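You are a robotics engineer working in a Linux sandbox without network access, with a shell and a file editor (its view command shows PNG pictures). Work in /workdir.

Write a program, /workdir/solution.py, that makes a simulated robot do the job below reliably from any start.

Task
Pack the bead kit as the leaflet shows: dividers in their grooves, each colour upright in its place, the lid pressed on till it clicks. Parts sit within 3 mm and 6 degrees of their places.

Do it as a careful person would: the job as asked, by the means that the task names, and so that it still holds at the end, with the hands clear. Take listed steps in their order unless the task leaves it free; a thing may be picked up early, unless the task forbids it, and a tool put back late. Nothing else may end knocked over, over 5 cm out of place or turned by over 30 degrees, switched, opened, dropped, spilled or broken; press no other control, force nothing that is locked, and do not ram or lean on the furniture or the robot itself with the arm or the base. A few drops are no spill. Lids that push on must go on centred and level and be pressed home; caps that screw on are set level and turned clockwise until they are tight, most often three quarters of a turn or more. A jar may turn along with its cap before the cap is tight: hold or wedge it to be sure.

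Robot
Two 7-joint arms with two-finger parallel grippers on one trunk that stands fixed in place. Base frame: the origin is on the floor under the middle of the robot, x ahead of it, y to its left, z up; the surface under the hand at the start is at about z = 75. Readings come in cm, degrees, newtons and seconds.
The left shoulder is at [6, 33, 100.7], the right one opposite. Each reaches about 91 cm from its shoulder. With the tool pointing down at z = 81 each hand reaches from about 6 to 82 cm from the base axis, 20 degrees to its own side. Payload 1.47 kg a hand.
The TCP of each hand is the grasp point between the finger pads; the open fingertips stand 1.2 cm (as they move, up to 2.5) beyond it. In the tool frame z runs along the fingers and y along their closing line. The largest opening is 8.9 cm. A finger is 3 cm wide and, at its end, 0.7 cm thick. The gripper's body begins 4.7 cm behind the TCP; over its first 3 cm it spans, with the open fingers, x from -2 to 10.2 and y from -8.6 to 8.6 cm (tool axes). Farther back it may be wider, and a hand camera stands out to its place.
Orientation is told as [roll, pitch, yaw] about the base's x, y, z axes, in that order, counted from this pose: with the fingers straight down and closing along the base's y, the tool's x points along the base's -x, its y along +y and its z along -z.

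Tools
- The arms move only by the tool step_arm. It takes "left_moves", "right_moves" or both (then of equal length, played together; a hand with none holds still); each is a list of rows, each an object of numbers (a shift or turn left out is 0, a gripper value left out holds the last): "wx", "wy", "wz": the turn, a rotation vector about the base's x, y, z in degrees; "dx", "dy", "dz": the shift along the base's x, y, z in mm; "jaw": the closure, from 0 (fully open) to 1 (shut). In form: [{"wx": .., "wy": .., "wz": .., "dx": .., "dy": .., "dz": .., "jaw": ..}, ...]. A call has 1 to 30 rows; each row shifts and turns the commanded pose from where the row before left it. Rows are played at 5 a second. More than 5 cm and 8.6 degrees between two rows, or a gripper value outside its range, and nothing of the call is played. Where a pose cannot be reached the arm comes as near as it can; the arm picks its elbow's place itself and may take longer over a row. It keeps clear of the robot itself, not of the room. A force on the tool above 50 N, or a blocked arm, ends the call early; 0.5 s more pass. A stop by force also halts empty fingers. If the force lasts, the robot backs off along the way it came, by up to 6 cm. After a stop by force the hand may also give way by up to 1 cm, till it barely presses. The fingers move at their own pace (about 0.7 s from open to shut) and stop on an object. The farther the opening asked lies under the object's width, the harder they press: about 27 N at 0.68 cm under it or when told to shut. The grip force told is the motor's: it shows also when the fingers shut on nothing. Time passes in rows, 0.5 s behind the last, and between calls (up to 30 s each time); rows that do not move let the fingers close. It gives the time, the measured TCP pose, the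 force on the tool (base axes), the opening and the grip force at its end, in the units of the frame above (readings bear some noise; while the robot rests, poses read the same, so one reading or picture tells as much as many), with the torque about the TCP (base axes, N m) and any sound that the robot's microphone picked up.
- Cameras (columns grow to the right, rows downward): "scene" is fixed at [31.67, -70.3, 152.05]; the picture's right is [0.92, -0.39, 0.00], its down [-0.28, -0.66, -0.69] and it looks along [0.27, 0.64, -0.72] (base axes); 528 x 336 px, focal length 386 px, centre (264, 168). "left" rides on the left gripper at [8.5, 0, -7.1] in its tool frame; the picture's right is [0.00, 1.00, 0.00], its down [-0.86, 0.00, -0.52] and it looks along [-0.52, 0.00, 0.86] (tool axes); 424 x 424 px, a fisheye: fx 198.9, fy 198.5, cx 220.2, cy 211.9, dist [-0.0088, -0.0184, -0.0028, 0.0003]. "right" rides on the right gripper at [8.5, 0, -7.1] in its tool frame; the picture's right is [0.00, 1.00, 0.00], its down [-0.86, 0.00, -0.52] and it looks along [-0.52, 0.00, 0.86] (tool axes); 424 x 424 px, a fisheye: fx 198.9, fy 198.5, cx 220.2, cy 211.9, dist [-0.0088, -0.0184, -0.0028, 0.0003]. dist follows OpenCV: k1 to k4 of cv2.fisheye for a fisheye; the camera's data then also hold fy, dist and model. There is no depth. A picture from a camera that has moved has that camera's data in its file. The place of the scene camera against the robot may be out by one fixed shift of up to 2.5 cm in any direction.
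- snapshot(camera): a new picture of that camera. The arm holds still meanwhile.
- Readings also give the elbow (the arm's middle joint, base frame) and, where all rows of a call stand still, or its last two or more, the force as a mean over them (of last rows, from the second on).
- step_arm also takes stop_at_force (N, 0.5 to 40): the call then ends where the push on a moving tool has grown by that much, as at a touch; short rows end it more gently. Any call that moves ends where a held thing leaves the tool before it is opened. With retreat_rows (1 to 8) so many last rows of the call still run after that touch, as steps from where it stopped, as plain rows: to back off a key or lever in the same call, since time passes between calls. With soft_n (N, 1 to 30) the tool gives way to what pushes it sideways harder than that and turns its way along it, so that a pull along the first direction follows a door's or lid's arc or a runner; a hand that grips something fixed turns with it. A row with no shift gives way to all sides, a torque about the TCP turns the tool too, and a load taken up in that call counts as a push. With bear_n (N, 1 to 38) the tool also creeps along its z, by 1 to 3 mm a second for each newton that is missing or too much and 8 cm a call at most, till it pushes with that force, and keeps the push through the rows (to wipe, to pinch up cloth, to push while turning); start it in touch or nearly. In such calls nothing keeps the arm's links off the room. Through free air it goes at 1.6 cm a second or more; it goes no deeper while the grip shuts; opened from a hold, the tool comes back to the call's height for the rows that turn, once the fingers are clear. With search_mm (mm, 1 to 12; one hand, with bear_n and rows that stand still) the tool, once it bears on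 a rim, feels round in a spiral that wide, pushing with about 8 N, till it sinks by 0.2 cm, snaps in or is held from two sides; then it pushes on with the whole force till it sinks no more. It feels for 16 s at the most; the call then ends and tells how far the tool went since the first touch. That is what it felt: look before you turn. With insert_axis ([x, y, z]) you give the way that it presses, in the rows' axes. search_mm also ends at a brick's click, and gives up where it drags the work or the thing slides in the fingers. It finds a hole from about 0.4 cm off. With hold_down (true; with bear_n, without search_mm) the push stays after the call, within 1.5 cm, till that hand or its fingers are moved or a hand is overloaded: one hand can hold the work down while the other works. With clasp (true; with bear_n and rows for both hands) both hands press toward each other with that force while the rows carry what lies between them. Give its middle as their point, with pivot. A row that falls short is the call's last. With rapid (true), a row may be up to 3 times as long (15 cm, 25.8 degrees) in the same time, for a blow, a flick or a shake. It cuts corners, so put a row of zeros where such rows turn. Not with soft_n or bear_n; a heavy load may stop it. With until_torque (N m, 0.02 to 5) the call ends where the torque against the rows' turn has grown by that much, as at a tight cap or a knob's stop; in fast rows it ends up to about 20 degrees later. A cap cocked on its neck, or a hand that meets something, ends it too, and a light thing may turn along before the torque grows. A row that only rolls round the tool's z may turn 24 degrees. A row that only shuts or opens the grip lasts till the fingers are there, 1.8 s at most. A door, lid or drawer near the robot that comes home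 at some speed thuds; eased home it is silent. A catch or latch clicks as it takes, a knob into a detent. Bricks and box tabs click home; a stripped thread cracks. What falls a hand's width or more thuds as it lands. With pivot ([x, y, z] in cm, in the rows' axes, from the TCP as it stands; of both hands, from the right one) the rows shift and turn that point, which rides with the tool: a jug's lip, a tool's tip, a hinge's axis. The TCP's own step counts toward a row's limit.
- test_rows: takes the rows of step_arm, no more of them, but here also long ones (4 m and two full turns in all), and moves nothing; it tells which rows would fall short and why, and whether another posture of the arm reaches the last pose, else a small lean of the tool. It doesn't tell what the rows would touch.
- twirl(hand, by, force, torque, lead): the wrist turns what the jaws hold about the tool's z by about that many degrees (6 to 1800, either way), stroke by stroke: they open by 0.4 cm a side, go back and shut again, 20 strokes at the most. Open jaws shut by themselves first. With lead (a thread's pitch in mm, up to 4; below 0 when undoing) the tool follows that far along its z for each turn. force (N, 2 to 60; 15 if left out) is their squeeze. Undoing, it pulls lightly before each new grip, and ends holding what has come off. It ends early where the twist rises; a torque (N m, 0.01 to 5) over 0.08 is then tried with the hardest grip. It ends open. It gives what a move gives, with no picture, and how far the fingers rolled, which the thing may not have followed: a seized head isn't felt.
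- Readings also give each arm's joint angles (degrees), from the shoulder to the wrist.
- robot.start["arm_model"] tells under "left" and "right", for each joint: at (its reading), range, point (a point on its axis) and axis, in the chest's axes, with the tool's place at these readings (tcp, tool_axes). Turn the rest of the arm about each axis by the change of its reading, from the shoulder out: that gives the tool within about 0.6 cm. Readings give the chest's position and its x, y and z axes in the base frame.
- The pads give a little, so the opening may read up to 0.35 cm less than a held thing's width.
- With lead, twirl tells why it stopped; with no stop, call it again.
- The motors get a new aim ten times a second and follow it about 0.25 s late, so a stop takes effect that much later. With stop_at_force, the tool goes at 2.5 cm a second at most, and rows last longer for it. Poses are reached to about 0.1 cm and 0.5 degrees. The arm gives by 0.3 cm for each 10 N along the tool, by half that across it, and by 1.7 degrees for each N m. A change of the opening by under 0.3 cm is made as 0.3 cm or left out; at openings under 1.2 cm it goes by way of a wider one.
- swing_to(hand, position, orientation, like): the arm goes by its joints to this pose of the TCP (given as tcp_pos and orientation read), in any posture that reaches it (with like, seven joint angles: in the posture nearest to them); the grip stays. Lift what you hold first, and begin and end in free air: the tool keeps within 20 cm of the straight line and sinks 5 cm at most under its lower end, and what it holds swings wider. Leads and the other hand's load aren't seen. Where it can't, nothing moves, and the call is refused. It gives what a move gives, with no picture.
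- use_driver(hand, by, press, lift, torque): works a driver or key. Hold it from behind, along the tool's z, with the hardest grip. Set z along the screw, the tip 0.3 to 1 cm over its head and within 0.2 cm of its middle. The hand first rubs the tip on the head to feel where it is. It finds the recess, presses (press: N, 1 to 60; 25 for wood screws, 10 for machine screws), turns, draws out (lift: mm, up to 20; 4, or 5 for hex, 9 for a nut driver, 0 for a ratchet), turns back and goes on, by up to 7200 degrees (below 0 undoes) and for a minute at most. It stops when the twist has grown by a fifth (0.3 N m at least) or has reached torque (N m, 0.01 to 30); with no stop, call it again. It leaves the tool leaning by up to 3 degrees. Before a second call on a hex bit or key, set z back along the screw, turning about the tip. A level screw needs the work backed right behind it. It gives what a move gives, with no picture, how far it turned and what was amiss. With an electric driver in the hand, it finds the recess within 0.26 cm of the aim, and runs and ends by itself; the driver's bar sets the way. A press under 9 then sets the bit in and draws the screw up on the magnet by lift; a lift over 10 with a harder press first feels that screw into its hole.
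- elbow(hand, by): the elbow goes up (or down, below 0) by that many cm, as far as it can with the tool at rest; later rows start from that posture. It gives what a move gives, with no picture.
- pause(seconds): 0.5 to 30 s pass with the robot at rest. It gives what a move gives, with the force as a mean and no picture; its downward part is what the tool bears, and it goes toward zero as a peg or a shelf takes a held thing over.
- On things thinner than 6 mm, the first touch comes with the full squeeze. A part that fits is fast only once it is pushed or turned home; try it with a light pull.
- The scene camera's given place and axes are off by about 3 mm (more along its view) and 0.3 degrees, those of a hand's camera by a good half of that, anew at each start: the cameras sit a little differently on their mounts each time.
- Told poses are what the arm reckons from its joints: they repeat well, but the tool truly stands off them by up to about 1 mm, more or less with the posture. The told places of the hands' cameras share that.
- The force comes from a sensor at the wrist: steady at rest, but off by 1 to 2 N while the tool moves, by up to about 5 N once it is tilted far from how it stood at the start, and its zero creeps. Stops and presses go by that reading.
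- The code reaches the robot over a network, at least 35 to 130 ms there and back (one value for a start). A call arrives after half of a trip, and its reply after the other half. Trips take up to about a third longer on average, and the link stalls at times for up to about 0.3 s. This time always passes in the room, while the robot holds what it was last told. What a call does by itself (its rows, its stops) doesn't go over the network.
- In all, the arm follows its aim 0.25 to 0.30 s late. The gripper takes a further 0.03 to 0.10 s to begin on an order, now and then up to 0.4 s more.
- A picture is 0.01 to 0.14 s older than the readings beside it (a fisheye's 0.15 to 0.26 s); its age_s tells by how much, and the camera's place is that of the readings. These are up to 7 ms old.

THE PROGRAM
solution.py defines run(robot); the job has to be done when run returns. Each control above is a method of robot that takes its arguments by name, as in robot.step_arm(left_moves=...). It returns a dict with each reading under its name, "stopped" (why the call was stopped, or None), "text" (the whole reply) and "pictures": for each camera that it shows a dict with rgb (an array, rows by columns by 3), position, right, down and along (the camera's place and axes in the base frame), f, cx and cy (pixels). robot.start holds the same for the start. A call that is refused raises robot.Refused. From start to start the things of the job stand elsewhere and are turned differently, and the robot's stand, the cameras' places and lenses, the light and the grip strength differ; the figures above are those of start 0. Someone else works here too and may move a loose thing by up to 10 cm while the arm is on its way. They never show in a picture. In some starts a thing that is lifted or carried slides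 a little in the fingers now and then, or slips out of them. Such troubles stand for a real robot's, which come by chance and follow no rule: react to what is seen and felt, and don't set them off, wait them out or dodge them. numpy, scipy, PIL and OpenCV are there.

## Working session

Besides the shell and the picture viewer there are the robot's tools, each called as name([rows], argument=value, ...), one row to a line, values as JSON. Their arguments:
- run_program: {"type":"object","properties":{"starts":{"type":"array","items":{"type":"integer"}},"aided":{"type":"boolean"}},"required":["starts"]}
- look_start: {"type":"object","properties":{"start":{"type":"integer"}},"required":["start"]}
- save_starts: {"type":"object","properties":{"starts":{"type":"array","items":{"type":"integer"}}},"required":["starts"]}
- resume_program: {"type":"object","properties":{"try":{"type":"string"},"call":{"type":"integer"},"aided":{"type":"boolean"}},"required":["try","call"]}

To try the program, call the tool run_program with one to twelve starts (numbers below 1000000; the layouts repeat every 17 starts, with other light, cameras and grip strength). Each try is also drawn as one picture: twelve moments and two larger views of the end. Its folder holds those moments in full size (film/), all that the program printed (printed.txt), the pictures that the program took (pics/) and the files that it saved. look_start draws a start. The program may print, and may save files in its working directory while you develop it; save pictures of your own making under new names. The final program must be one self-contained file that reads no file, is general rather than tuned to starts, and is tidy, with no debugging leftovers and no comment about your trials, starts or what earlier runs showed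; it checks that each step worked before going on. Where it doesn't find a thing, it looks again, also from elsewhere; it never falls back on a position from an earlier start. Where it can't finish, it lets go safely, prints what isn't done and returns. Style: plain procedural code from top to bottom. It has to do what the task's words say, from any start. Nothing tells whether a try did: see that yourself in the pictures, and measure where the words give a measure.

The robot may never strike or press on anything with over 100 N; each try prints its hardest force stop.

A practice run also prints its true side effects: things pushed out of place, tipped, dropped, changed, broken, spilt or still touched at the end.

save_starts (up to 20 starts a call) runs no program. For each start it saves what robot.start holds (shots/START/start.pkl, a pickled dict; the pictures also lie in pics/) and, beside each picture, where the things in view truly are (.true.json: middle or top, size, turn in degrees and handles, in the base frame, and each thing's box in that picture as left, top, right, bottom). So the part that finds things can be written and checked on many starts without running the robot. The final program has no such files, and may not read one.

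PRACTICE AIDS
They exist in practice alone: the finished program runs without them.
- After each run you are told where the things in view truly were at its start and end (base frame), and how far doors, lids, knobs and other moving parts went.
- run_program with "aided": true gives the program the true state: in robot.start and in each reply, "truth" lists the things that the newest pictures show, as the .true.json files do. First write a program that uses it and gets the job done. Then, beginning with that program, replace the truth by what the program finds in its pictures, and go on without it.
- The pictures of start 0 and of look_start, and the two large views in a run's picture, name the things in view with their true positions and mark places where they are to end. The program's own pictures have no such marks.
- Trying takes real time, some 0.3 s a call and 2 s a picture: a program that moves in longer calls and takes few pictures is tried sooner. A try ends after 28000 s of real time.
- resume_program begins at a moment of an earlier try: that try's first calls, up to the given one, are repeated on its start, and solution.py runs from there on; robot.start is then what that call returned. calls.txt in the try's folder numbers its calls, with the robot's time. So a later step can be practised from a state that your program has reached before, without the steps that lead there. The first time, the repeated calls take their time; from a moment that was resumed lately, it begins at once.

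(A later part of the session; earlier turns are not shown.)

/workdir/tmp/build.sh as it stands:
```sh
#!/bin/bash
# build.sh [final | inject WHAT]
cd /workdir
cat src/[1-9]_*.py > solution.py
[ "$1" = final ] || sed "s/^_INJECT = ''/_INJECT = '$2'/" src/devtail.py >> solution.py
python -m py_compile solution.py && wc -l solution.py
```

```bash
cd /workdir && sed -n 1,360p src/4_job.py
```

```text
# ---------------------------------------------------------------- getting to know the scene

def locate_box(pics):
    """Takes the box's rough pose from where pink lies on dark. Tells whether it was found."""
    area = grid(np.arange(25, 95, 0.5), np.arange(-50, 50, 0.5), RIM - 1)
    maps = [np.maximum(box_pink(pic), 0.6 * ramp(pic['value'], 1.5, 1.9)) for pic in pics]
    [(contrast, pose)] = find_rectangles(pics, maps, area, BOX_HALF, 3, np.arange(-90, 90, 2.5))
    if contrast > 0.65:
        state['box'] = pose + [0, 0, 1, 0]
    return contrast > 0.65


def measure_box(pic, reach=8):
    """Updates the box's pose, which has some play in its holder."""
    pose, quality = fit_box(pic, reach)
    if quality < 0.6:
        raise Setback('the box is not where it was')
    state['box'] = pose


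def view_of_box(hand, aside, height):
    tips = from_kit([-3, SIDE[hand] * aside, RIM + height])
    travel(hand, tool_pose(tips, state['box'][3]), opening=0)
    call('pause', seconds=0.5)
    return look(hand)


def calibrate(hand):
    """Finds the arm's error in height by touching the box's floor, and then its camera's error."""
    state['box'], quality = fit_box(view_of_box(hand, 2, 8), 16)
    if quality < 0.3:
        raise Setback('the %s camera has no clear view of the box' % hand)
    travel(hand, tool_pose(from_kit([-2, SIDE[hand] * 4, RIM + 1]), state['box'][3]))
    if not lower(hand, FLOOR + TIP - 0.7) or pose_of(hand)[2] > FLOOR + TIP + 0.7:
        raise Setback('the floor of the box is not where it should be')
    state['lift'][hand] += (FLOOR + TIP - pose_of(hand)[2]) * UP
    state['aim'][hand] = pose_of(hand)
    pics = [view_of_box(hand, *view) for view in ((0, 4), (11, 4), (4, 12))]
    state['box'] = fit_box(pics[0], 16)[0]
    state['error'][hand], quality = fit_camera(pics)
    if quality < 0.6:
        raise Setback('the views of the %s camera do not agree' % hand)
    measure_box(corrected(pics[0], state['error'][hand]), 12)


def survey(hand, shift=0):
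    """Pictures of the hand's half of the mat from several places."""
    pics = []
    for x, y, turn in ((-4, 4, 35), (4, 20, 35), (-10, 20, 35), (-5, 35, 35), (6, 28, 170)):
        travel(hand, view_pose(hand, x + shift, SIDE[hand] * (y - abs(shift)), 93, turn), opening=0)
        pics.append(look(hand))
    state['views'][hand], state['taken'] = pics, []


def all_views():
    return [pic for pics in state['views'].values() for pic in pics]


def search(find):
    """What a finder finds in the survey pictures; if nothing, it surveys anew."""
    found = find(all_views()) if state['views'] else None
    for shift in (0, 5, -5):
        if found is not None:
            break
        for hand in sorted(SIDE, key=lambda hand: hand != state['busy']):
            survey(hand, shift)
        found = find(all_views())
    if found is None:
        raise Setback('it is nowhere to be seen')
    return found


def get_ready():
    state['error'] = {hand: np.zeros(7) for hand in SIDE}
    state.pop('box', None)
    pics = [look(hand) for hand in SIDE]
    for hand in SIDE:
        park(hand)
    for hand, x, y in (('left', 53, 4), ('right', 58, -12), ('left', 48, 20), ('right', 45, -20)):
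        travel(hand, np.array([x, y, 100, 0, 0, 0.0]), opening=0)
        pics.append(look(hand))
        if locate_box(pics):
            break
    else:
        raise Setback('the box is nowhere to be seen')
    for hand in SIDE:
        calibrate(hand)
        survey(hand)
    state['racks'] = [(pose, length) for length in (LONG, SHORT)
                      for pose in find_dividers(all_views(), length)]


# ---------------------------------------------------------------- dividers

def plan_divider(centre, line, groove, groove_line):
    """The hand, yaw, pitch and grip offset with which both rack and groove are in reach."""
    plans = []
    for hand in SIDE:
        yaw = wrist_yaw(hand, centre, line, 180)
        final = yaw + wrap(groove_line - yaw, 180)
        for pitch in (0, 10, -10, 15, -15, 20, -20, 25, -25):
            shift = 2.3 * np.sign(pitch)
            far = max(strain(hand, place + shift * heading(way), way, pitch, 0.5)
                      for place, way in ((centre, yaw), (groove, final)))
            cost = 20 * far + abs(pitch) + stretch(hand, centre) / 100
            plans.append((cost, hand, yaw, pitch, shift))
    return min(plans)[1:]


def pick_divider(pose, length, groove):
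    """Looks at a standing divider from just above and grips it. Returns the hand."""
    hand, yaw, pitch, shift = plan_divider(pose[:3], pose[3] + 90, groove[:3], groove[3] + 90)
    if length == LONG:
        look_down(hand, groove)
    for _ in range(3):
        travel(hand, tool_pose(pose[:3] + shift * heading(yaw) + 2.5 * UP, yaw, pitch), opening=1.8)
        pic, rough = look(hand), pose
        pose, quality = fit_outline(pic, pic['white'], rectangle((0.1, length / 2)), pose, 10)
        if quality < 0.4:
            raise Setback('the divider is not where it was')
        yaw += wrap(pose[3] + 90 - yaw, 180)
        if np.linalg.norm(pose[:2] - rough[:2]) < 0.5:
            break
    depth = 0.97 - 1.5 * abs(np.sin(np.radians(pitch)))
    goal = tool_pose(pose[:3] + shift * heading(yaw) - depth * UP, yaw, pitch)
    line_up(hand, raised(goal, 1.5))
    lower(hand, goal[2], 4, 0.6)
    grip(hand, pose[:3], 0.1, 0.5)
    return hand


def length_of(index):
    """The long divider has index 0, and the short ones follow from left to right."""
    return SHORT if index else LONG


def groove_of(index):
    """The flat pose of a divider's top edge when it is home."""
    along, turn = (CELL * (2.5 - index), 90) if index else (0, 0)
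    return np.r_[from_kit([0, along, FLOOR + DIVIDER_HEIGHT]), state['box'][3] + turn]


def insert_divider(hand, index):
    """Lowers the held divider into its grooves.

    A short one is aimed at the long one's notch. The long one takes its place across the box from
    the look before it was gripped, since the camera is truest at the yaw of its calibration.
    """
    (_, _, _, _, pitch, yaw), earlier = state['aim'][hand], state['box'][:3]
    yaw += wrap(groove_of(index)[3] + 90 - yaw, 180)
    hover = carrying_pose(hand, groove_of(index)[:3] + (RIM - FLOOR + 1.7) * UP, yaw, pitch)
    rise(hand, hover[2], 1.0)
    move(hand, hover, 2.0, rest=3)
    pic = look(hand)
    measure_box(pic)
    yaw += wrap(groove_of(index)[3] + 90 - yaw, 180)
    home = groove_of(index)[:3]
    if index:
        crossing, quality = fit_divider_sides(pic, np.r_[home, state['box'][3]], 7, (0,))
        home += np.clip(crossing[:3] - home, -0.2, 0.2) * 0.7 * (quality > 0.5)
    else:
        home += 0.05 * heading(yaw) + to_kit(earlier)[0] * heading(state['box'][3])
    allowed = 1.5 if index and abs(pitch) < 5 else 0.5
    if not feel_in(hand, carrying_pose(hand, home, yaw, pitch), RIM - FLOOR + 0.4, allowed):
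        raise Setback('the divider does not go into its grooves')
    release(hand, 1.5)


def look_down(hand, place):
    """A picture from above a place in the box, with the box's pose brought up to date."""
    travel(hand, np.r_[place[:2], TRAVEL, 0, 0, state['box'][3]], opening=5.5)
    pic = look(hand)
    measure_box(pic)
    return pic


def divider_is_home(index):
    """Looks whether a divider runs along its grooves, and feels whether both halves are down."""
    half, groove = length_of(index) / 2, groove_of(index)
    hand = hand_for(*groove[:3] + np.outer([half, -half], heading(groove[3] + 90)))
    pic = look_down(hand, groove)
    groove = groove_of(index)
    pose, quality = fit_divider_sides(pic, groove, 2 * half)
    ends = pose[:3] + np.outer([half, -half], heading(pose[3] + 90))
    if quality < 0.5 or outside(ends, groove, (0.3, 2 * half)).max() > 0:
        return False
    for along in (half - 2.4, 2.4 - half):
        goal = tool_pose(groove[:3] + along * heading(groove[3] + 90),
                         wrist_yaw(hand, groove, groove[3], 180))
        travel(hand, raised(goal, 2.5), opening=0)
        if not lower(hand, goal[2] - 0.6) or abs(pose_of(hand)[2] - goal[2]) > 0.3:
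            return False
    return True


def look_at_stray(stray):
    """Fits a stray divider anew from close by. A lying one gets its top edge on its pose's y."""
    place, pics = stray['pose'][:3], []
    hand = nearer_hand(place)
    way = azimuth(hand, place)
    for ahead, aside, turn in ((3, -6, 35), (3, 6, 35), (0, 3, 125)):
        x, y, _ = to_kit(place + turned([ahead, SIDE[hand] * aside, 0], way))
        travel(hand, view_pose(hand, x, y, TRAVEL + 2, turn), opening=4.6)
        pics.append(look(hand))
    stray = fit_stray(pics, stray['pose'], stray['length'])
    pose = stray['pose']
    if stray['lying'] and top_side(pics, stray) < 0:
        pose[3:] = -pose[3], -pose[4], pose[5] + 180
    pose[2] = max(pose[2], MAT + (0.2 if stray['lying'] else DIVIDER_HEIGHT))
    pose[3:5] *= abs(pose[3:5]) > [12 if in_box(pose[:3]) else 90, 5]
    return stray


def finger_outline(opening, depth):
    """Points on the outsides of both fingers, from a place that lies this deep between them."""
    profile = (0, 0), (FINGER, 0), (1.45, 0.9), (1.9, 3)
    return np.array([(x, side * (opening / 2 + y), z - depth)
                     for x, side, (y, z) in product((-1.5, 0, 1.5), (1, -1), profile)])


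def plan_stray_grip(stray, dividers):
    """The hand, pose and opening for a stray divider, and whether that hold can stand it up.

    A standing one is taken by its faces. A lying one is taken by its edges, and best so that
    enough of it is left ahead for the other hand. None where the fingers have no room.
    """
    pose, lying, end = stray['pose'], stray['lying'], stray['length'] / 2 + 0.7
    opening, depth, leans = (2.8, -0.2, [0]) if lying else (1.5, 0.8, [0, 20, -20])
    fingers, plans = finger_outline(opening, depth), []
    for along, way, lean in product(np.linspace(-end, end, 33), (1, -1), leans):
        place, axes = pose[:3] + along * frame(pose[3:])[0], frame(pose[3:] + [lean, 0, 0])
        room = clearance(place + fingers @ axes, pose[:3], in_box(pose[:3]), dividers).min()
        handy = not lying or (way == 1 and along < stray['length'] / 2 + 0.4 - APART)
        for hand in SIDE if room > 0.05 else ():
            yaw = wrist_yaw(hand, place, pose[5] + 90 - 90 * way)
            goal = np.r_[place + (TIP - 0.97) * axes[2], way * (pose[3] + lean), way * pose[4], yaw]
            cost = (abs(along + APART / 2 * lying) / 4 - place[2] - 4 * min(room, 0.4)
                    + abs(lean) / 25 + 3 * strain(hand, place, yaw, goal[4]) - 3 * handy
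                    + stretch(hand, place) / 50 + abs(SIDE[hand] * yaw - 35) / 300)
            plans.append((cost, hand, goal, opening, handy))
    return min(plans, key=lambda plan: plan[0])[1:] if plans else None


def drag_stray(stray, dividers):
    """Draws a stray divider with the fingertips to where it can be gripped, if a way is free."""
    pose, fingers = stray['pose'], finger_outline(0, -0.2) @ frame([0, 0, stray['pose'][5]])
    for size, turn in product((3, 6), (90, -90, 0, 180) if stray['lying'] else (90, -90)):
        way = heading(pose[5] + turn)
        path = pose[:3] + np.outer(np.linspace(0.5, size + 0.5, 7), way)
        free = clearance(path[:, None] + fingers, pose[:3], in_box(pose[:3]), dividers).min() > 0
        if free and plan_stray_grip(dict(stray, pose=pose + np.r_[size * way, 0, 0, 0]), dividers):
            hand = hand_for(*path)
            nudge(hand, path[0], size * way, wrist_yaw(hand, path[0], pose[5], 180))
            return


def grip_stray(stray, dividers):
    """Grips and lifts a stray divider. Returns the hand, and whether its hold can stand it up."""
    plan = plan_stray_grip(stray, dividers)
    if plan is None:
        drag_stray(stray, dividers)
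        raise Setback('the stray divider leaves no room for the fingers')
    hand, goal, opening, handy = plan
    travel(hand, raised(goal, 4), opening)
    line_up(hand, raised(goal, 1.8))
    if lower(hand, goal[2], 2) and stray['lying']:
        play(hand, state['aim'][hand], 1, rest=4, bear_n=3)
        state['aim'][hand][2] = pose_of(hand)[2]
    if stray['lying']:
        grip(hand, stray['pose'][:3] - 0.2 * UP, 1.7, 2.3)
    else:
        grip(hand, stray['pose'][:3], 0.1, 0.5)
    rise(hand, TRAVEL + 1, 1.0)
    return hand, handy


def hand_over(giver):
    """Passes a divider held by its edges to the other hand, by its faces. Returns that hand."""
    taker = spare = next(hand for hand in SIDE if hand != giver)
    angles = {hand: [45, 0, 70 + 90 * SIDE[hand]] for hand in SIDE}
    along, across, normal = frame(angles[giver])
    offer = np.r_[MEETING - APART / 2 * along + state['held'][2] * normal, angles[giver]]
    travel(giver, np.r_[offer[:3], 0, 0, state['aim'][giver][5]])
    move(giver, offer, rest=2)
    top = offer[:3] + state['held'] @ tool_axes(angles[giver]) + DIVIDER_HEIGHT / 2 * across
    goal = np.r_[MEETING + APART / 2 * along + TIP * across, angles[taker]]
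    state['busy'] = taker
    try:
        travel(taker, drawn_back(goal, 7), opening=2.6)
        move(taker, goal, 1.0, rest=2)
        grip(taker, top, 0.1, 0.5)
        spare = giver
    finally:
        set_opening(spare, 3)
        move(spare, drawn_back(state['aim'][spare], 8), 1.5, rest=0)
        park(spare)
        state['busy'] = giver if spare == taker else taker
    move(taker, np.r_[goal[:3], 0, 0, goal[5]], rest=0)
    return taker


def set_on_lid(hand, stray):
    """Stands or lays the held divider on the lid's plate, and notes its new pose."""
    lid, (*place, _, _, line) = state['lid'], stray['pose']
    shift, turn = ([3.3, 0, 0], 90) if stray['length'] == LONG else ([0, 7.5, 0], 0)
    top = min((lid[:3] + side * turned(shift, lid[3]) for side in (1, -1)),
              key=lambda spot: np.linalg.norm(spot - place))
    top[2] += 0.3 if stray['lying'] else DIVIDER_HEIGHT
    yaw = wrist_yaw(hand, top, lid[3] + turn, 180)
    stray['pose'] = np.r_[top, 0, 0, yaw + 180 * round((line - state['source'][5]) / 180)]
    state['source'] = goal = carrying_pose(hand, top, yaw, 0)
    travel(hand, raised(goal, 4), step=2.0)
    move(hand, raised(goal, 1.2), 1.5, rest=0)
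    if stray['lying']:
        lower(hand, top[2] + TIP, 2)
    elif not lower(hand, goal[2] - 0.8, 2):
        raise Setback('there is nothing under the divider')
    release(hand, state['width'] + 1.5)
    rise(hand, TRAVEL)


def recover_divider(index):
    """Stands a divider that has gone astray on the lid. Returns its flat pose; None if none is."""
    search(find_lid)
    racked = [pose for pose in find_dividers(all_views(), length_of(index))
              if any(np.linalg.norm(pose[:2] - rack[:2]) < 1 for rack, _ in state['racks'])]
    if len(racked) >= (5 - index if index else 1):
        return None
    placed = [(groove_of(n), length_of(n)) for n in range(index)]
    known = placed + state['racks']
    looks = map(look_at_stray, find_strays(all_views(), length_of(index), known)[:3])
    stray = next((fit for fit in looks if is_stray(fit, known, 0.25)), None)
    if stray is None:
        return None
    note_rounds(all_views())
    state['views'].clear()
    for _ in range(2):
        hand, handy = grip_stray(stray, placed + state['racks'][index + 1:])
        if handy and stray['lying']:
            hand, stray['lying'] = hand_over(hand), False
        set_on_lid(hand, stray)
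        if handy:
            return np.r_[stray['pose'][:3], stray['pose'][5] - 90]
    raise Setback('the stray divider will not stand up')


def put_divider(index):
    if state['stale'] and divider_is_home(index):
        return
    length, pose = length_of(index), recover_divider(index) if state['stale'] else None
    if pose is None:
        pose = search(lambda pics: next((pose for pose in find_dividers(pics, length) if all(
            np.linalg.norm(pose[:2] - taken[:2]) > 1.5 for taken in state['taken'])), None))
    insert_divider(pick_divider(pose, length, groove_of(index)), index)
    state['taken'].append(pose)
    if not divider_is_home(index):
        raise Setback('the divider is not in its grooves')
```

```bash
cd /workdir && sed -n 360,700p src/4_job.py
```

```text
# ---------------------------------------------------------------- packs and reels

def cell_of(index):
    return from_kit([ROW * (0.5 - index // 5), CELL * (2 - index % 5), FLOOR + HEIGHT / 2])


def note_rounds(pics):
    """Notes the packs and reels that are still to be packed, leaving out false finds."""
    wanted = [kind for index, kind in enumerate(LEAFLET) if index not in state['packed']]
    known = [cell_of(index) for index in state['packed']]
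    state['lid'], state['loose'] = find_lid(pics), []
    for kind in dict.fromkeys(wanted):
        things = find_rounds(pics, kind)
        for thing in things:
            thing['quality'] -= sum(0.15 for missed in state['missed'] if missed['kind'] == kind
                                    and np.linalg.norm(missed['centre'] - thing['centre']) < 2)
        for thing in sorted(things, key=lambda thing: -thing['quality']):
            if (kind in wanted and thing['quality'] > 0.45
                    and all(np.linalg.norm(thing['centre'] - place) > 2.4 for place in known)):
                state['loose'].append(thing)
                known.append(thing['centre'])
                wanted.remove(kind)


def choose_round(index, pics=None):
    """The loose thing for a cell; of two reels, the one on the cell's side."""
    if pics is not None:
        note_rounds(pics)
    side = np.sign(to_kit(cell_of(index))[1])
    things = [thing for thing in state['loose'] if thing['kind'] == LEAFLET[index]]
    return max(things, default=None, key=lambda thing: (
        min(thing['quality'], 0.8) + 0.15 * side * np.sign(to_kit(thing['centre'])[1])))


def clearance(places, own, inside=False, dividers=()):
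    """How far places are from whatever stands as high, apart from the thing at own."""
    beyond = outside(places, state['box'], BOX_HALF)
    gaps = [(-beyond - WALL if inside else beyond, RIM),
            (outside(abs(to_kit(places)), np.r_[BOX_HALF, 0, 0] - [0.2, 0.2, 0, 0], 1.2), HOLDER)]
    gaps += [(outside(places, pose, (0.7, length / 2 - 0.7)), MAT + 0.8)
             for pose, length in state['racks']]
    gaps += [(outside(places, pose, (0.1, length / 2)), pose[2] - 0.3) for pose, length in dividers]
    if state['lid'] is not None:
        gaps += [(outside(places, state['lid'], LID_HALF), MAT + LID_PLATE),
                 (outside(places, state['lid'], HANDLE_HALF), MAT + LID_HANDLE)]
    centres = [cell_of(index) for index in state['packed']]
    centres += [thing['centre'] for thing in state['loose']]
    gaps += [(np.linalg.norm((places - centre)[..., :2], axis=-1) - RADIUS, centre[2] + RADIUS)
             for centre in centres if np.linalg.norm(centre - own) > 2]
    return np.min([np.where(places[..., 2] < top + 0.2, gap, 99) for gap, top in gaps], 0)


def free_spot(hand, thing, hands):
    """A clear place on the hand's half of the mat that these hands all reach."""
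    spots = grid(np.arange(-16, 8.0), SIDE[hand] * np.arange(16, 29.0), MAT).reshape(-1, 3)
    places = from_kit(spots)
    strains = [sum(strain(one, place, margin=2) for one in hands)
               + max(36 - stretch(hand, place), 0) for place in places]
    score = np.minimum(clearance(places, thing['centre']), 5.5) - strains - 0.03 * abs(spots[:, 1])
    return places[score.argmax()]


def plan_fingers(centre, tips, yaw):
    """Finds room for a finger on each side. Returns the room, the tips' middle and the opening."""
    gaps = np.arange(0.05, 0.75, 0.05)
    rooms, faces = [], []
    for side in (1, -1):
        fingers = grid(np.linspace(-1.5, 1.5, 5), side * (RADIUS + gaps + FINGER / 2), 0)
        room = clearance(tips + turned(fingers, yaw), centre, in_box(centre)).min(0) - FINGER / 2
        best = np.minimum(room, gaps).argmax()
        rooms.append(min(room[best], gaps[best]))
        faces.append(RADIUS + gaps[best])
    return min(rooms), tips + (faces[0] - faces[1]) / 2 * heading(yaw + 90), sum(faces)


def plan_grasp(hand, thing):
    """The pose in which to grip a pack or reel, the opening, and the room for the fingers."""
    centre, tilt = thing['centre'], thing['tilt']
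    if tilt >= 90 and thing.get('laid'):
        yaw = thing['yaw'] + 180 if tilt == 90 else state['box'][3] + 90 * SIDE[hand]
        tips = centre + 0.4 * axis_of(tilt, thing['yaw']) + 0.5 * tool_axes([0, -25, yaw])[2]
        return tool_pose(tips, wrist_yaw(hand, centre, yaw), -25), 4.6, 0.7
    tips = centre - {0: -0.6, 28: 0.0, 180: -0.6}.get(tilt, 0.8) * UP
    sunk = in_box(centre) and tips[2] < FLOOR + DIVIDER_HEIGHT + 0.3
    if sunk:
        tips[2] = FLOOR + DIVIDER_HEIGHT + 0.1
    turns = np.arange(0, 360, {28: 180, 58: 180, 90: 90}.get(tilt, 10))
    first = thing['yaw'] if tilt % 180 else state['box'][3]
    plans = []
    for turn, shift in product(turns, (0, 0.9, -0.9)):
        yaw, by_ends = wrist_yaw(hand, centre, first + turn), tilt == 90 and turn % 180 != 0
        if sunk and not by_ends and tilt == 90:
            continue
        room, middle, opening = plan_fingers(centre, tips + shift * heading(yaw), yaw)
        camera = to_kit(centre - 10 * heading(yaw))[0]
        wound = SIDE[hand] * (yaw - azimuth(hand, centre))
        for pitch in (0, -10, 10, -20, 20):
            cost = (abs(pitch) / 30 - 2 * room - 10 * min(room, 0.1) + abs(wound - 35) / 300
                    + max(10 - wound, wound - 320, 0) / 30 + max(camera - 14, 0) / 3
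                    + strain(hand, centre, yaw, pitch) + 2.5 * by_ends + 2 * abs(shift))
            plans.append((cost, tool_pose(middle, yaw, pitch), opening, room))
    return min(plans, key=lambda plan: plan[0])[1:]


def grasp_round(hand, thing):
    """Grips a thing. One that leaves no room for the fingers is drawn clear instead."""
    centre = thing['centre']
    goal, opening, room = plan_grasp(hand, thing)
    if room < 0.04:
        ways = 1.2 * np.array([heading(way) for way in range(0, 360, 15)])
        way = ways[clearance(centre + ways - UP, centre, in_box(centre)).argmax()]
        nudge(hand, centre + HEIGHT / 2 * UP, way, state['box'][3])
        return False
    travel(hand, raised(goal, 3.8), opening)
    if not feel_in(hand, goal, 2.6 if thing['tilt'] else 1.3, 0.55, 0):
        raise Setback('the fingers are held up')
    grip(hand, centre, 2.4, 3.7)
    return True


def pick_round(hand, thing):
    """Looks at a thing from the side and from just above, updates its pose, and grips it."""
    for _ in range(5):
        goal = plan_grasp(hand, thing)[0]
        above = drawn_back(goal, 4.2)
        easy = from_kit([-6, SIDE[hand] * 14, 0])
        aside = min((thing['centre'] + side * 12 * heading(goal[5] + 90) for side in (1, -1)),
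                    key=lambda place: np.linalg.norm((place - easy)[:2]))
        aside = view_pose(hand, *to_kit(aside)[:2], max(TRAVEL, above[2]))
        travel(hand, np.r_[aside[:5], goal[5]], opening=4.6)
        pics = [look(hand)]
        travel(hand, above)
        pics.append(look(hand))
        seen = fit_round(pics, thing['kind'], thing['centre'])
        latest = fit_round(pics[1:], thing['kind'], seen['centre'], 0.4)
        if seen['quality'] < 0.45 or latest['quality'] < (0.15 if in_box(seen['centre']) else 0.45):
            state['missed'].append(thing)
            raise Setback('it is not where it was')
        thing.update(seen)
        change = plan_grasp(hand, thing)[0] - goal
        if np.linalg.norm(change[:3]) < 1.2 and grasp_round(hand, thing):
            rise(hand, max(TRAVEL - 1, goal[2] + 1.5))
            return
    raise Setback('it gives no hold')


def set_aside(hand, thing, hands):
    """Sets the held thing down on a free place: upright if it can, else ready to be stood up."""
    _, _, _, _, pitch, yaw = state['aim'][hand]
    place, outward = free_spot(hand, thing, hands), state['box'][3] + 90 * SIDE[hand]
    lean = thing['tilt'] * round(heading(thing['yaw']) @ heading(yaw))
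    if thing.get('laid') and thing['tilt'] >= 90:
        place, yaw, pitch, tilt = thing['centre'], outward, 52, thing['tilt'] - 90
    elif thing['tilt'] >= 58:
        yaw = wrist_yaw(hand, place, yaw + outward + 180 - thing['yaw'])
        tilt = max(thing['tilt'], 90)
    else:
        yaw = outward if lean else azimuth(hand, place) + 35 * SIDE[hand]
        pitch, tilt = np.clip(pitch - lean, -25, 50), 0
    centre = np.r_[place[:2], MAT + RADIUS]
    goal = carrying_pose(hand, centre, yaw, pitch)
    move(hand, raised(goal, max(TRAVEL - 1 - goal[2], 5)), 2.0, rest=0)
    move(hand, raised(goal, 1.8), 1.5, rest=0)
    lower(hand, goal[2] - 1.2)
    thing.update(centre=centre, tilt=tilt, yaw=outward + 180, laid=True)
    release(hand, 4.8)
    move(hand, raised(drawn_back(state['aim'][hand], 2), 2), 1.0, rest=0)


def stand_in_cell(hand, index):
    hover = carrying_pose(hand, cell_of(index), state['box'][3], 0)
    move(hand, raised(hover, TRAVEL - 0.5 - hover[2]), 2.5, rest=3)
    measure_box(look(hand))
    goal = carrying_pose(hand, cell_of(index), state['box'][3], 0)
    move(hand, raised(goal, 2.4), 1.5, rest=0)
    line_up(hand, raised(goal, 1.0))
    lower(hand, goal[2] - 0.3)
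    release(hand, state['width'] + 0.38)
    rise(hand, TRAVEL - 1, 1.0)


def centre_in_cell(index, allowed):
    """Looks into a cell and slides its thing to the middle. Tells whether it stands there."""
    state['packed'].discard(index)
    hand, doubtful = hand_for(cell_of(index)), state['stale']
    for tries in range(6):
        pic = look_down(hand, cell_of(index))
        centre, quality = fit_top(pic, LEAFLET[index], cell_of(index))
        miss = np.linalg.norm(centre - cell_of(index))
        if quality < 0.6 or miss > 1.4 or fit_round([pic], LEAFLET[index], centre, 0.4)['tilt']:
            return False
        if miss < allowed + 0.015 * tries and not doubtful:
            state['packed'].add(index)
            return True
        top = nudge(hand, centre + HEIGHT / 2 * UP, cell_of(index) - centre, state['box'][3])
        if abs(top - FLOOR - HEIGHT) > 0.25:
            return False
        doubtful = False
    raise Setback('it is off the middle of its cell')


def put_round(index):
    thing = None if state['stale'] else choose_round(index)
    if state['stale'] and centre_in_cell(index, 0.1):
        return
    thing = thing or search(lambda pics: choose_round(index, pics))
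    for _ in range(6):
        hand = nearer_hand(thing['centre'])
        able = [one for one in SIDE
                if strain(one, cell_of(index)) + strain(one, thing['centre']) == 0]
        if thing['tilt'] == 0 and able and hand not in able:
            hand = able[0]
        pick_round(hand, thing)
        square = abs(state['aim'][hand][4]) < 1 and abs(state['held'][0]) < 0.6
        if thing['tilt'] == 0 and hand in able and square:
            break
        set_aside(hand, thing, {hand, nearer_hand(cell_of(index))})
    else:
        raise Setback('it will not stand up')
    stand_in_cell(hand, index)
    state['loose'] = [other for other in state['loose'] if other is not thing]
    if not centre_in_cell(index, 0.1):
        raise Setback('it does not stand in its cell')


def check_round(index):
    """Makes sure that a packed thing has kept its place."""
    if state['stale']:
        put_round(index)
    elif not centre_in_cell(index, 0.13):
        raise Setback('it no longer stands in its cell')


# ---------------------------------------------------------------- lid

def lay_lid_aside(hand, handle):
    """Lifts a lid that rests askew off the box and lays it in front. Returns its flat pose."""
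    yaw = wrist_yaw(hand, handle, handle[3] + 90, 180)
    goal = tool_pose(handle[:3] - 1.1 * UP, yaw)
    travel(hand, raised(goal, 4), opening=3.4)
    lower(hand, goal[2])
    grip(hand, handle[:3] - (LID_HANDLE - LID_PLATE) * UP, 0.9, 2.1)
    rise(hand, TRAVEL + 2, 1.0)
    pose = np.r_[from_kit([-BOX_HALF[0] - LID_HALF[0] - 2.5, 0, MAT + LID_PLATE]), state['box'][3]]
    goal = carrying_pose(hand, pose[:3], yaw + wrap(pose[3] + 90 - yaw, 180), 0)
    move(hand, raised(goal, TRAVEL + 2 - goal[2]), 1.5)
    lower(hand, goal[2] - 1.5, 2)
    release(hand, 4)
    return pose


def pick_lid(hand, pose):
    handle = (LID_HANDLE - LID_PLATE) * UP
    for _ in range(3):
        yaw = wrist_yaw(hand, pose, pose[3] + 90, 180)
        travel(hand, tool_pose(pose[:3] + handle + 2 * UP, yaw), opening=4)
        rough, pose = pose, fit_lid(look(hand))
        if np.linalg.norm(pose[:2] - rough[:2]) < 1:
            break
    goal = tool_pose(pose[:3] + handle - 1.6 * UP, wrist_yaw(hand, pose, pose[3] + 90, 180))
    line_up(hand, raised(goal, 1.8))
    lower(hand, goal[2], 4, 0.6)
    grip(hand, pose[:3], 0.9, 1.5)


def lid_is_level(hand):
    """Feels with the shut fingertips whether the handle is as low as that of a well seated lid."""
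    top = from_kit([0, 0, RIM + 0.3 + LID_HANDLE - LID_PLATE])
    goal = tool_pose(top, wrist_yaw(hand, top, state['box'][3] + 90, 180))
    rise(hand, goal[2] + 1.5)
    travel(hand, raised(goal, 1.5), opening=0)
    return lower(hand, goal[2] - 0.6, 4) and pose_of(hand)[2] < goal[2] + 0.25


def press_lid(hand):
    for force in (12, 20, 26, 32, 38, 38):
        play(hand, state['aim'][hand], 1.0, rest=8, bear_n=force)
        if 'snap' in state['reading']['text']:
            return rise(hand, TRAVEL + 4)
    raise Setback('the lid does not click')


def put_lid():
    hand, handle = nearer_hand(state['box']), None
    if state['stale']:
        survey(hand)
        handle = find_handle_at_box(all_views())
    if handle is not None and np.linalg.norm(to_kit(handle[:3])[:2]) < 0.7 and lid_is_level(hand):
        return press_lid(hand)
    pick_lid(hand, search(find_lid) if handle is None else lay_lid_aside(hand, handle))
    yaw = wrist_yaw(hand, state['box'], state['box'][3] + 90, 180)
    goal = carrying_pose(hand, from_kit([0, 0, RIM + 0.3]), yaw, 0)
    rise(hand, goal[2] + 3, 1.0)
    move(hand, raised(goal, 3), 1.5)
    feel_in(hand, goal, 1.6, 0.6)
    release(hand, 3)
    if not lid_is_level(hand):
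        raise Setback('the lid does not sit level on the box')
    press_lid(hand)


# ---------------------------------------------------------------- the job

def attempt(what, step, *arguments):
    """Does a step, with fresh looks after each setback. Tells whether it got done."""
    state['stale'] = False
    for _ in range(10):
        try:
            step(*arguments)
            return True
        except Setback as setback:
            print('%s: %s.' % (what, setback))
            state['stale'] = True
            state['views'].clear()
            if state['busy']:
                let_go(state['busy'])
    return False


def run(robot):
    state.clear()
    state.update(robot=robot, reading=robot.start, views={}, busy=None, held=None, taken=[],
                 mount={}, cast={}, packed=set(), loose=[], missed=[])
    state['lift'] = {hand: np.zeros(3) for hand in SIDE}
    state['aim'] = {hand: pose_of(hand) for hand in SIDE}
    steps = [('looking round', get_ready), ('long divider', put_divider, 0)]
    steps += [('short divider %d' % n, put_divider, n) for n in range(1, 5)]
    steps += [('cell %d (%s)' % (n + 1, kind), put_round, n) for n, kind in enumerate(LEAFLET)]
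    steps += [('check of cell %d' % (n + 1), check_round, n)
              for n in (9, 4, 3, 8, 7, 2, 1, 6, 5, 0)]
    steps += [('lid', put_lid)]
    for done, step in enumerate(steps):
        if not attempt(*step):
            print('Not done: %s and the %d steps after it.' % (step[0], len(steps) - done - 1))
            break
    else:
        print('The kit is packed and its lid has clicked.')
    if state['busy']:
        attempt('moving clear', park, state['busy'])
```

```bash
cd /workdir && rm -rf src_v8 && cp -r src src_v8 && tmp/build.sh && tail -60 runs/051_start134/calls.txt | tr '\n' ';'
```

```text
1710 solution.py
647 966.6 s step_arm;648 967.6 s step_arm;649 968.9 s step_arm;650 969.0 s snapshot;651 970.5 s step_arm;652 970.5 s snapshot;653 972.3 s step_arm;654 972.3 s snapshot;655 974.1 s step_arm;656 974.2 s snapshot;657 975.9 s step_arm;658 976.0 s snapshot;659 977.7 s step_arm;660 977.8 s snapshot;661 979.5 s step_arm;662 979.6 s snapshot;663 981.3 s step_arm;664 981.4 s snapshot;665 983.1 s step_arm;666 983.2 s snapshot;667 984.9 s step_arm;668 985.0 s snapshot;669 986.4 s step_arm;670 987.6 s step_arm;671 989.6 s step_arm;672 990.8 s step_arm;673 992.6 s step_arm;674 993.6 s step_arm;675 994.9 s step_arm;676 995.0 s snapshot;677 996.3 s step_arm;678 1000.1 s step_arm;679 1002.9 s step_arm;680 1003.0 s snapshot;681 1004.5 s step_arm;682 1006.9 s step_arm;683 1010.3 s step_arm;684 1011.6 s step_arm;685 1011.6 s snapshot;686 1013.1 s step_arm;687 1014.1 s step_arm;688 1015.1 s step_arm;689 1016.7 s step_arm;690 1018.1 s step_arm;691 1019.9 s step_arm;692 1022.6 s step_arm;693 1023.6 s step_arm;694 1024.7 s step_arm;695 1025.7 s step_arm;696 1027.7 s step_arm;697 1028.9 s step_arm;698 1030.1 s step_arm;699 1031.4 s step_arm;700 1033.3 s step_arm;701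 1035.8 s step_arm;702 1038.2 s step_arm;703 1040.6 s step_arm;704 1042.0 s step_arm;705 1043.1 s step_arm;706 1046.9 s step_arm;
```

run_program(starts=[134,132,136,137], aided=true)

```text
start 134: the program ran to its end; ended at 888 s after 618 calls; force stops 0; side effects: none; picture: runs/052_start134/film.png
truly, at the start (base frame, cm): long divider middle [68.5, 0.0, 77.2], turned -90.0 degrees; short divider middle [62.0, 18.5, 77.2], turned 0.0 degrees; short divider middle [62.0, 22.5, 77.2], turned 0.0 degrees; short divider middle [62.0, 26.5, 77.2], turned 0.0 degrees; short divider middle [62.0, 30.5, 77.2], turned 0.0 degrees; pony bead pack middle [43.5, -24.7, 77.7], turned 130.0 degrees; pony bead pack middle [37.8, 26.3, 77.0], turned 66.0 degrees; pony bead pack middle [62.7, -15.9, 77.7], turned -172.0 degrees; pony bead pack middle [58.6, 37.7, 76.5], turned 79.0 degrees; elastic cord reel middle [59.9, -23.5, 77.7], turned -72.0 degrees; elastic cord reel middle [37.8, 17.3, 77.0], turned -140.0 degrees; pony bead pack middle [48.8, 19.5, 77.7], turned 38.0 degrees; pony bead pack middle [42.8, -19.0, 77.7], turned 17.0 degrees; pony bead pack middle [54.6, -34.3, 77.7], turned 45.0 degrees; pony bead pack middle [74.0, -26.2, 76.5], turned 106.0 degrees; bead kit lid middle [45.8, 0.0, 78.0], turned -90.0 degrees
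truly, at the end (base frame, cm): long divider middle [59.1, 0.0, 77.6], turned -90.0 degrees; short divider middle [59.1, 7.4, 77.6], turned 0.0 degrees; short divider middle [59.1, 2.5, 77.6], turned 0.0 degrees; short divider middle [59.1, -2.4, 77.6], turned 0.0 degrees; short divider middle [59.1, -7.3, 77.6], turned 0.0 degrees; pony bead pack middle [61.6, 9.8, 78.1], turned 138.0 degrees; pony bead pack middle [61.5, 4.8, 78.1], turned 84.0 degrees; pony bead pack middle [61.7, 0.1, 78.1], turned -93.0 degrees; pony bead pack middle [61.7, -4.9, 78.1], turned 39.0 degrees; elastic cord reel middle [61.6, -9.8, 78.1], turned -42.0 degrees; elastic cord reel middle [56.6, 9.8, 78.1], turned -91.0 degrees; pony bead pack middle [56.6, 4.9, 78.1], turned 19.0 degrees; pony bead pack middle [56.6, 0.0, 78.1], turned 26.0 degrees; pony bead pack middle [56.6, -4.9, 78.1], turned 85.0 degrees; pony bead pack middle [56.6, -9.9, 78.1], turned 136.0 degrees; bead kit lid middle [59.1, 0.0, 80.4], turned -90.0 degrees
The kit is packed and its lid has clicked.
elbow 35.4 time 888 pics 101 lift 0.03 0.07

start 132: the program ran to its end; ended at 949 s after 630 calls; force stops 0; side effects: none; picture: runs/052_start132/film.png
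truly, at the start (base frame, cm): long divider middle [63.5, 0.0, 77.2], turned -90.0 degrees; short divider middle [57.0, 18.5, 77.2], turned 0.0 degrees; short divider middle [57.0, 22.5, 77.2], turned 0.0 degrees; short divider middle [57.0, 26.5, 77.2], turned 0.0 degrees; short divider middle [57.0, 30.5, 77.2], turned 0.0 degrees; pony bead pack middle [61.2, -34.6, 77.7], turned -8.0 degrees; pony bead pack middle [41.0, 30.9, 77.7], turned -107.0 degrees; pony bead pack middle [62.5, -18.8, 77.7], turned 12.0 degrees; pony bead pack middle [39.3, 18.9, 77.7], turned 75.0 degrees; elastic cord reel middle [46.0, -35.5, 77.7], turned -33.0 degrees; elastic cord reel middle [49.3, 34.5, 77.7], turned 162.0 degrees; pony bead pack middle [64.0, 34.4, 77.7], turned 152.0 degrees; pony bead pack middle [51.0, -17.2, 77.7], turned 51.0 degrees; pony bead pack middle [70.0, -29.8, 76.6], turned 92.0 degrees; pony bead pack middle [59.7, -28.7, 77.7], turned -75.0 degrees; bead kit lid middle [40.8, 0.0, 78.0], turned -90.0 degrees
truly, at the end (base frame, cm): long divider middle [54.0, 0.0, 77.6], turned -90.0 degrees; short divider middle [54.0, 7.4, 77.6], turned 0.0 degrees; short divider middle [54.0, 2.5, 77.6], turned 0.0 degrees; short divider middle [54.1, -2.4, 77.6], turned 0.0 degrees; short divider middle [54.0, -7.3, 77.6], turned 0.0 degrees; pony bead pack middle [56.5, 9.9, 78.1], turned 35.0 degrees; pony bead pack middle [56.5, 5.0, 78.1], turned -137.0 degrees; pony bead pack middle [56.5, 0.0, 78.1], turned 33.0 degrees; pony bead pack middle [56.6, -4.9, 78.1], turned 64.0 degrees; elastic cord reel middle [56.5, -9.8, 78.1], turned 10.0 degrees; elastic cord reel middle [51.5, 9.9, 78.1], turned 124.0 degrees; pony bead pack middle [51.5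, 4.9, 78.1], turned 112.0 degrees; pony bead pack middle [51.6, 0.1, 78.1], turned 72.0 degrees; pony bead pack middle [51.6, -4.9, 78.1], turned -180.0 degrees; pony bead pack middle [51.7, -9.7, 78.1], turned -44.0 degrees; bead kit lid middle [54.1, 0.1, 80.4], turned -90.0 degrees
cell 6 (reel): the fingers are held up.
The kit is packed and its lid has clicked.
elbow 35.9 time 949 pics 112 lift 0.06 -0.00

start 136: the program ran to its end; ended at 1026 s after 694 calls; force stops 0; side effects: none; picture: runs/052_start136/film.png
truly, at the start (base frame, cm): long divider middle [73.5, -10.0, 77.2], turned -90.0 degrees; short divider middle [67.0, 8.5, 77.2], turned 0.0 degrees; short divider middle [67.0, 12.5, 77.2], turned 0.0 degrees; short divider middle [67.0, 16.5, 77.2], turned 0.0 degrees; short divider middle [67.0, 20.5, 77.2], turned 0.0 degrees; pony bead pack middle [50.7, -33.2, 77.7], turned 13.0 degrees; pony bead pack middle [56.4, 25.3, 77.7], turned 141.0 degrees; pony bead pack middle [73.8, -25.7, 77.7], turned 146.0 degrees; pony bead pack middle [64.9, 27.6, 76.5], turned 128.0 degrees; elastic cord reel middle [52.5, -40.6, 77.7], turned 134.0 degrees; elastic cord reel middle [56.1, 13.7, 77.7], turned -167.0 degrees; pony bead pack middle [45.9, 20.1, 77.7], turned -163.0 degrees; pony bead pack middle [48.9, -26.4, 77.7], turned -17.0 degrees; pony bead pack middle [59.4, -32.9, 77.7], turned -128.0 degrees; pony bead pack middle [71.2, -33.1, 77.7], turned -84.0 degrees; bead kit lid middle [50.8, -10.0, 78.0], turned -90.0 degrees
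truly, at the end (base frame, cm): long divider middle [64.1, -10.0, 77.6], turned -90.0 degrees; short divider middle [64.1, -2.6, 77.6], turned 0.0 degrees; short divider middle [64.1, -7.6, 77.6], turned 0.0 degrees; short divider middle [64.1, -12.4, 77.6], turned 0.0 degrees; short divider middle [64.1, -17.4, 77.6], turned 0.0 degrees; pony bead pack middle [66.6, -0.2, 78.1], turned 42.0 degrees; pony bead pack middle [66.6, -5.1, 78.1], turned 106.0 degrees; pony bead pack middle [66.6, -10.1, 78.1], turned 176.0 degrees; pony bead pack middle [66.6, -14.9, 78.1], turned 93.0 degrees; elastic cord reel middle [66.6, -19.8, 78.1], turned 171.0 degrees; elastic cord reel middle [61.6, -0.2, 78.1], turned -176.0 degrees; pony bead pack middle [61.6, -5.1, 78.1], turned 176.0 degrees; pony bead pack middle [61.6, -10.0, 78.1], turned 12.0 degrees; pony bead pack middle [61.6, -14.9, 78.1], turned -98.0 degrees; pony bead pack middle [61.6, -19.9, 78.1], turned -44.0 degrees; bead kit lid middle [64.1, -10.0, 80.4], turned -90.0 degrees
short divider 4: the divider does not go into its grooves.
The kit is packed and its lid has clicked.
elbow 45.6 time 1026 pics 116 lift 0.02 -0.05

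start 137: the program ran to its end; ended at 849 s after 605 calls; force stops 0; side effects: none; picture: runs/052_start137/film.png
truly, at the start (base frame, cm): long divider middle [63.5, -10.0, 77.2], turned -90.0 degrees; short divider middle [57.0, 8.5, 77.2], turned 0.0 degrees; short divider middle [57.0, 12.5, 77.2], turned 0.0 degrees; short divider middle [57.0, 16.5, 77.2], turned 0.0 degrees; short divider middle [57.0, 20.5, 77.2], turned 0.0 degrees; pony bead pack middle [40.1, -35.3, 77.7], turned -19.0 degrees; pony bead pack middle [34.7, 8.1, 77.7], turned -96.0 degrees; pony bead pack middle [48.8, -30.1, 77.7], turned 10.0 degrees; pony bead pack middle [55.1, 29.3, 76.6], turned -179.0 degrees; elastic cord reel middle [45.0, -41.3, 77.7], turned -145.0 degrees; elastic cord reel middle [48.6, 16.4, 77.7], turned -162.0 degrees; pony bead pack middle [42.8, 21.9, 77.7], turned 164.0 degrees; pony bead pack middle [40.2, -28.0, 77.7], turned 63.0 degrees; pony bead pack middle [63.4, -44.4, 77.7], turned 20.0 degrees; pony bead pack middle [66.3, -32.6, 77.7], turned -58.0 degrees; bead kit lid middle [40.8, -10.0, 78.0], turned -90.0 degrees
truly, at the end (base frame, cm): long divider middle [54.1, -10.0, 77.6], turned -90.0 degrees; short divider middle [54.1, -2.7, 77.6], turned 0.0 degrees; short divider middle [54.1, -7.6, 77.6], turned 0.0 degrees; short divider middle [54.1, -12.5, 77.6], turned 0.0 degrees; short divider middle [54.1, -17.4, 77.6], turned 0.0 degrees; pony bead pack middle [56.5, -0.2, 78.1], turned 19.0 degrees; pony bead pack middle [56.6, -5.0, 78.1], turned -87.0 degrees; pony bead pack middle [56.6, -10.0, 78.1], turned 40.0 degrees; pony bead pack middle [56.6, -14.9, 78.1], turned 13.0 degrees; elastic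 cord reel middle [56.4, -19.7, 78.1], turned -97.0 degrees; elastic cord reel middle [51.6, -0.2, 78.1], turned -169.0 degrees; pony bead pack middle [51.5, -5.1, 78.1], turned 145.0 degrees; pony bead pack middle [51.5, -10.0, 78.1], turned 93.0 degrees; pony bead pack middle [51.6, -14.9, 78.1], turned 70.0 degrees; pony bead pack middle [51.6, -19.8, 78.1], turned -31.0 degrees; bead kit lid middle [54.1, -10.0, 80.4], turned -90.0 degrees
The kit is packed and its lid has clicked.
elbow 47.5 time 849 pics 99 lift 0.04 0.02
```

```bash
cd /workdir && n=$(grep -n SETBACK runs/052_start132/log.txt | head -1 | cut -d: -f1) && sed -n "$((n-48)),$((n+12))p" runs/052_start132/log.txt | cut -c1-200
```

```text
     TRUTH elastic cord reel [56.4, -9.9, 78.1] 10.0 0
  = fit_outline  -> ([53.86 -0.05 79.8   0.17], 1.00) 
  = fit_outline  -> ([56.35 -9.85 79.6   0.  ], 1.00) 
  = fit_top (pic57, reel, [56.39 -9.84 78.1 ]) -> ([56.35 -9.85 78.1 ], 1.00) 
  = fit_round 1 {kind=reel centre=[56.32 -9.84 78.1 ] tilt=0 yaw=1.40 gain=19.34 quality=1.52}
>> put_round (5)
>> pick_round (left, {kind=reel centre=[49.23 34.48 77.7 ] tilt=0 yaw=7.26 gain=15.76 quality=1.66})
  = plan_grasp  -> ([49.23 34.48 80.76  0.    0.   40.17], 4.60, 0.70) 
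   519 r [56.31, -9.71, 88.02] [0.0, -0.3, 0.0] F [0.4, 0.0, -0.1] op 5.57 ey -28.41 j3 13.8 j7 -150.9   
   522 r [57.96, -35.04, 94.05] [0.2, 0.1, -60.1] F [0.3, 0.0, -0.3] op 5.57 ey -33.4 j3 -0.7 j7 -122.4   
   524 l [56.94, 25.32, 85.96] [-0.4, 0.1, 40.1] F [-0.2, -0.3, -0.2] op 4.55 ey 31.79 j3 5.7 j7 -130.2   
  snap 58 left
   526 l [49.21, 34.42, 84.91] [-0.4, 0.1, 40.2] F [-0.2, -0.4, -0.4] op 4.55 ey 33.31 j3 2.0 j7 -142.2   
   527 l [49.21, 34.44, 84.93] [-0.4, 0.1, 40.2] F [-0.1, -0.5, -0.4] op 4.55 ey 33.31 j3 2.0 j7 -142.2   
  snap 59 left
  = fit_round 2 {kind=reel centre=[49.1  35.67 76.5 ] tilt=0 yaw=-1.38 gain=9.02 quality=0.64}
  = fit_round 1 {kind=reel centre=[49.84 35.14 76.5 ] tilt=0 yaw=25.80 gain=7.24 quality=1.02}
  = plan_grasp  -> ([49.1  35.67 79.56  0.    0.   40.17], 4.60, 0.70) 
  = plan_grasp  -> ([49.1  35.67 79.56  0.    0.   40.17], 4.60, 0.70) 
   529 l [56.8, 26.49, 85.97] [-0.3, 0.1, 40.2] F [-0.4, -0.4, 0.1] op 4.55 ey 32.09 j3 5.8 j7 -131.5   
  snap 60 left
   531 l [49.01, 35.67, 84.99] [-0.4, 0.1, 40.2] F [0.0, -0.7, -0.1] op 4.55 ey 33.5 j3 1.9 j7 -143.8   
   532 l [49.04, 35.67, 83.7] [-0.4, 0.1, 40.2] F [-0.1, -0.4, 0.1] op 4.55 ey 33.62 j3 1.9 j7 -143.8   
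  snap 61 left
  = fit_round 2 {kind=reel centre=[49.14 35.56 76.5 ] tilt=0 yaw=14.09 gain=10.09 quality=0.65}
  = fit_round 1 {kind=reel centre=[49.68 35.29 77.38] tilt=28 yaw=254.85 gain=8.29 quality=0.94}
  = plan_grasp  -> ([49.14 35.56 79.56  0.    0.   40.17], 4.60, 0.70) 
>> grasp_round (left, {kind=reel centre=[49.14 35.56 76.5 ] tilt=0 yaw=14.09 gain=10.09 quality=0.65})
  = plan_grasp  -> ([49.14 35.56 79.56  0.    0.   40.17], 4.60, 0.70) 
   534 l [48.99, 35.66, 84.95] [-0.4, 0.1, 40.2] F [-0.2, -0.4, 0.0] op 4.55 ey 33.5 j3 1.9 j7 -143.8   
   535 l [49.09, 35.53, 84.95] [-0.4, 0.1, 40.2] F [0.0, -0.2, -0.2] op 4.55 ey 33.48 j3 2.0 j7 -143.6   
   537 l [49.14, 35.53, 83.32] [-0.3, 0.1, 40.2] F [-0.1, -0.7, 0.1] op 4.55 ey 33.62 j3 2.0 j7 -143.6   
>> feel_in (left, [49.14 35.56 79.56  0.    0.   40.17], 1.30, 0.55, 0)
   538 l [49.1, 35.54, 81.63] [0.4, 0.1, 40.2] F [-0.2, -0.5, 0.0] op 4.55 ey 33.6 j3 1.9 j7 -142.5   
   539 l [49.18, 35.56, 81.48] [-0.4, 0.2, 40.2] F [-0.3, -0.3, 0.7] op 4.55 ey 33.71 j3 2.0 j7 -143.6  TOUCH 
   540 l [49.2, 35.5, 81.49] [-0.4, 0.2, 40.2] F [-0.4, -0.4, 1.1] op 4.55 ey 33.71 j3 2.1 j7 -143.5  TOUCH 
>> wiggle (left, [49.14 35.56 79.56  0.    0.   40.17], 0.12)
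   546 l [49.08, 35.61, 81.47] [-0.2, 0.2, 39.9] F [0.2, -0.4, 2.8] op 4.55 ey 33.7 j3 2.1 j7 -143.7   
   547 l [49.1, 35.59, 81.49] [-0.2, 0.2, 39.9] F [-0.3, -0.4, 1.3] op 4.55 ey 33.7 j3 2.1 j7 -143.7  TOUCH 
>> wiggle (left, [49.14 35.56 79.56  0.    0.   40.17], 0.20)
   554 l [49.16, 35.5, 81.45] [-0.5, 0.0, 40.2] F [-0.3, -0.7, 2.7] op 4.55 ey 33.7 j3 2.2 j7 -143.5   
   554 l [49.15, 35.49, 81.47] [-0.4, 0.1, 40.2] F [-0.4, -0.5, 1.5] op 4.55 ey 33.71 j3 2.2 j7 -143.4  TOUCH 
>> wiggle (left, [49.14 35.56 79.56  0.    0.   40.17], 0.20)
   561 l [49.05, 35.63, 81.47] [-0.4, 0.3, 39.8] F [-0.1, -0.4, 3.2] op 4.55 ey 33.71 j3 2.2 j7 -144.1   
   562 l [49.1, 35.6, 81.48] [-0.4, 0.3, 39.9] F [-0.1, -0.7, 1.6] op 4.55 ey 33.7 j3 2.2 j7 -144.0  TOUCH 
>> wiggle (left, [49.14 35.56 79.56  0.    0.   40.17], 0.30)
   568 l [49.18, 35.55, 81.45] [-0.4, 0.2, 40.2] F [-0.3, -0.7, 2.9] op 4.55 ey 33.7 j3 2.3 j7 -143.4   
   569 l [49.2, 35.53, 81.46] [-0.3, 0.2, 40.3] F [-0.2, -0.9, 1.8] op 4.55 ey 33.7 j3 2.3 j7 -143.3  TOUCH 
!! SETBACK in grasp_round the fingers are held up
!! SETBACK in pick_round the fingers are held up
!! SETBACK in put_round the fingers are held up
>> let_go (left)
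   570 l [49.17, 35.57, 85.9] [-0.2, 0.1, 40.3] F [0.0, -0.3, -0.4] op 4.55 ey 33.39 j3 2.4 j7 -143.4   
>> put_round (5)
>> centre_in_cell (5, 0.10)
   573 l [51.29, 9.78, 85.92] [0.3, -0.2, 0.0] F [-0.2, -0.7, -0.1] op 5.45 ey 29.09 j3 17.7 j7 -147.9   
  snap 62 left
  = fit_outline  -> ([53.91 -0.13 79.8   0.01], 0.92) 
  = fit_outline  -> ([48.44  6.17 79.6   0.  ], 0.08) 
  = fit_top (pic62, reel, [51.4   9.67 78.1 ]) -> ([48.44  6.17 78.1 ], 0.00) 
>> survey (left, 0)
```

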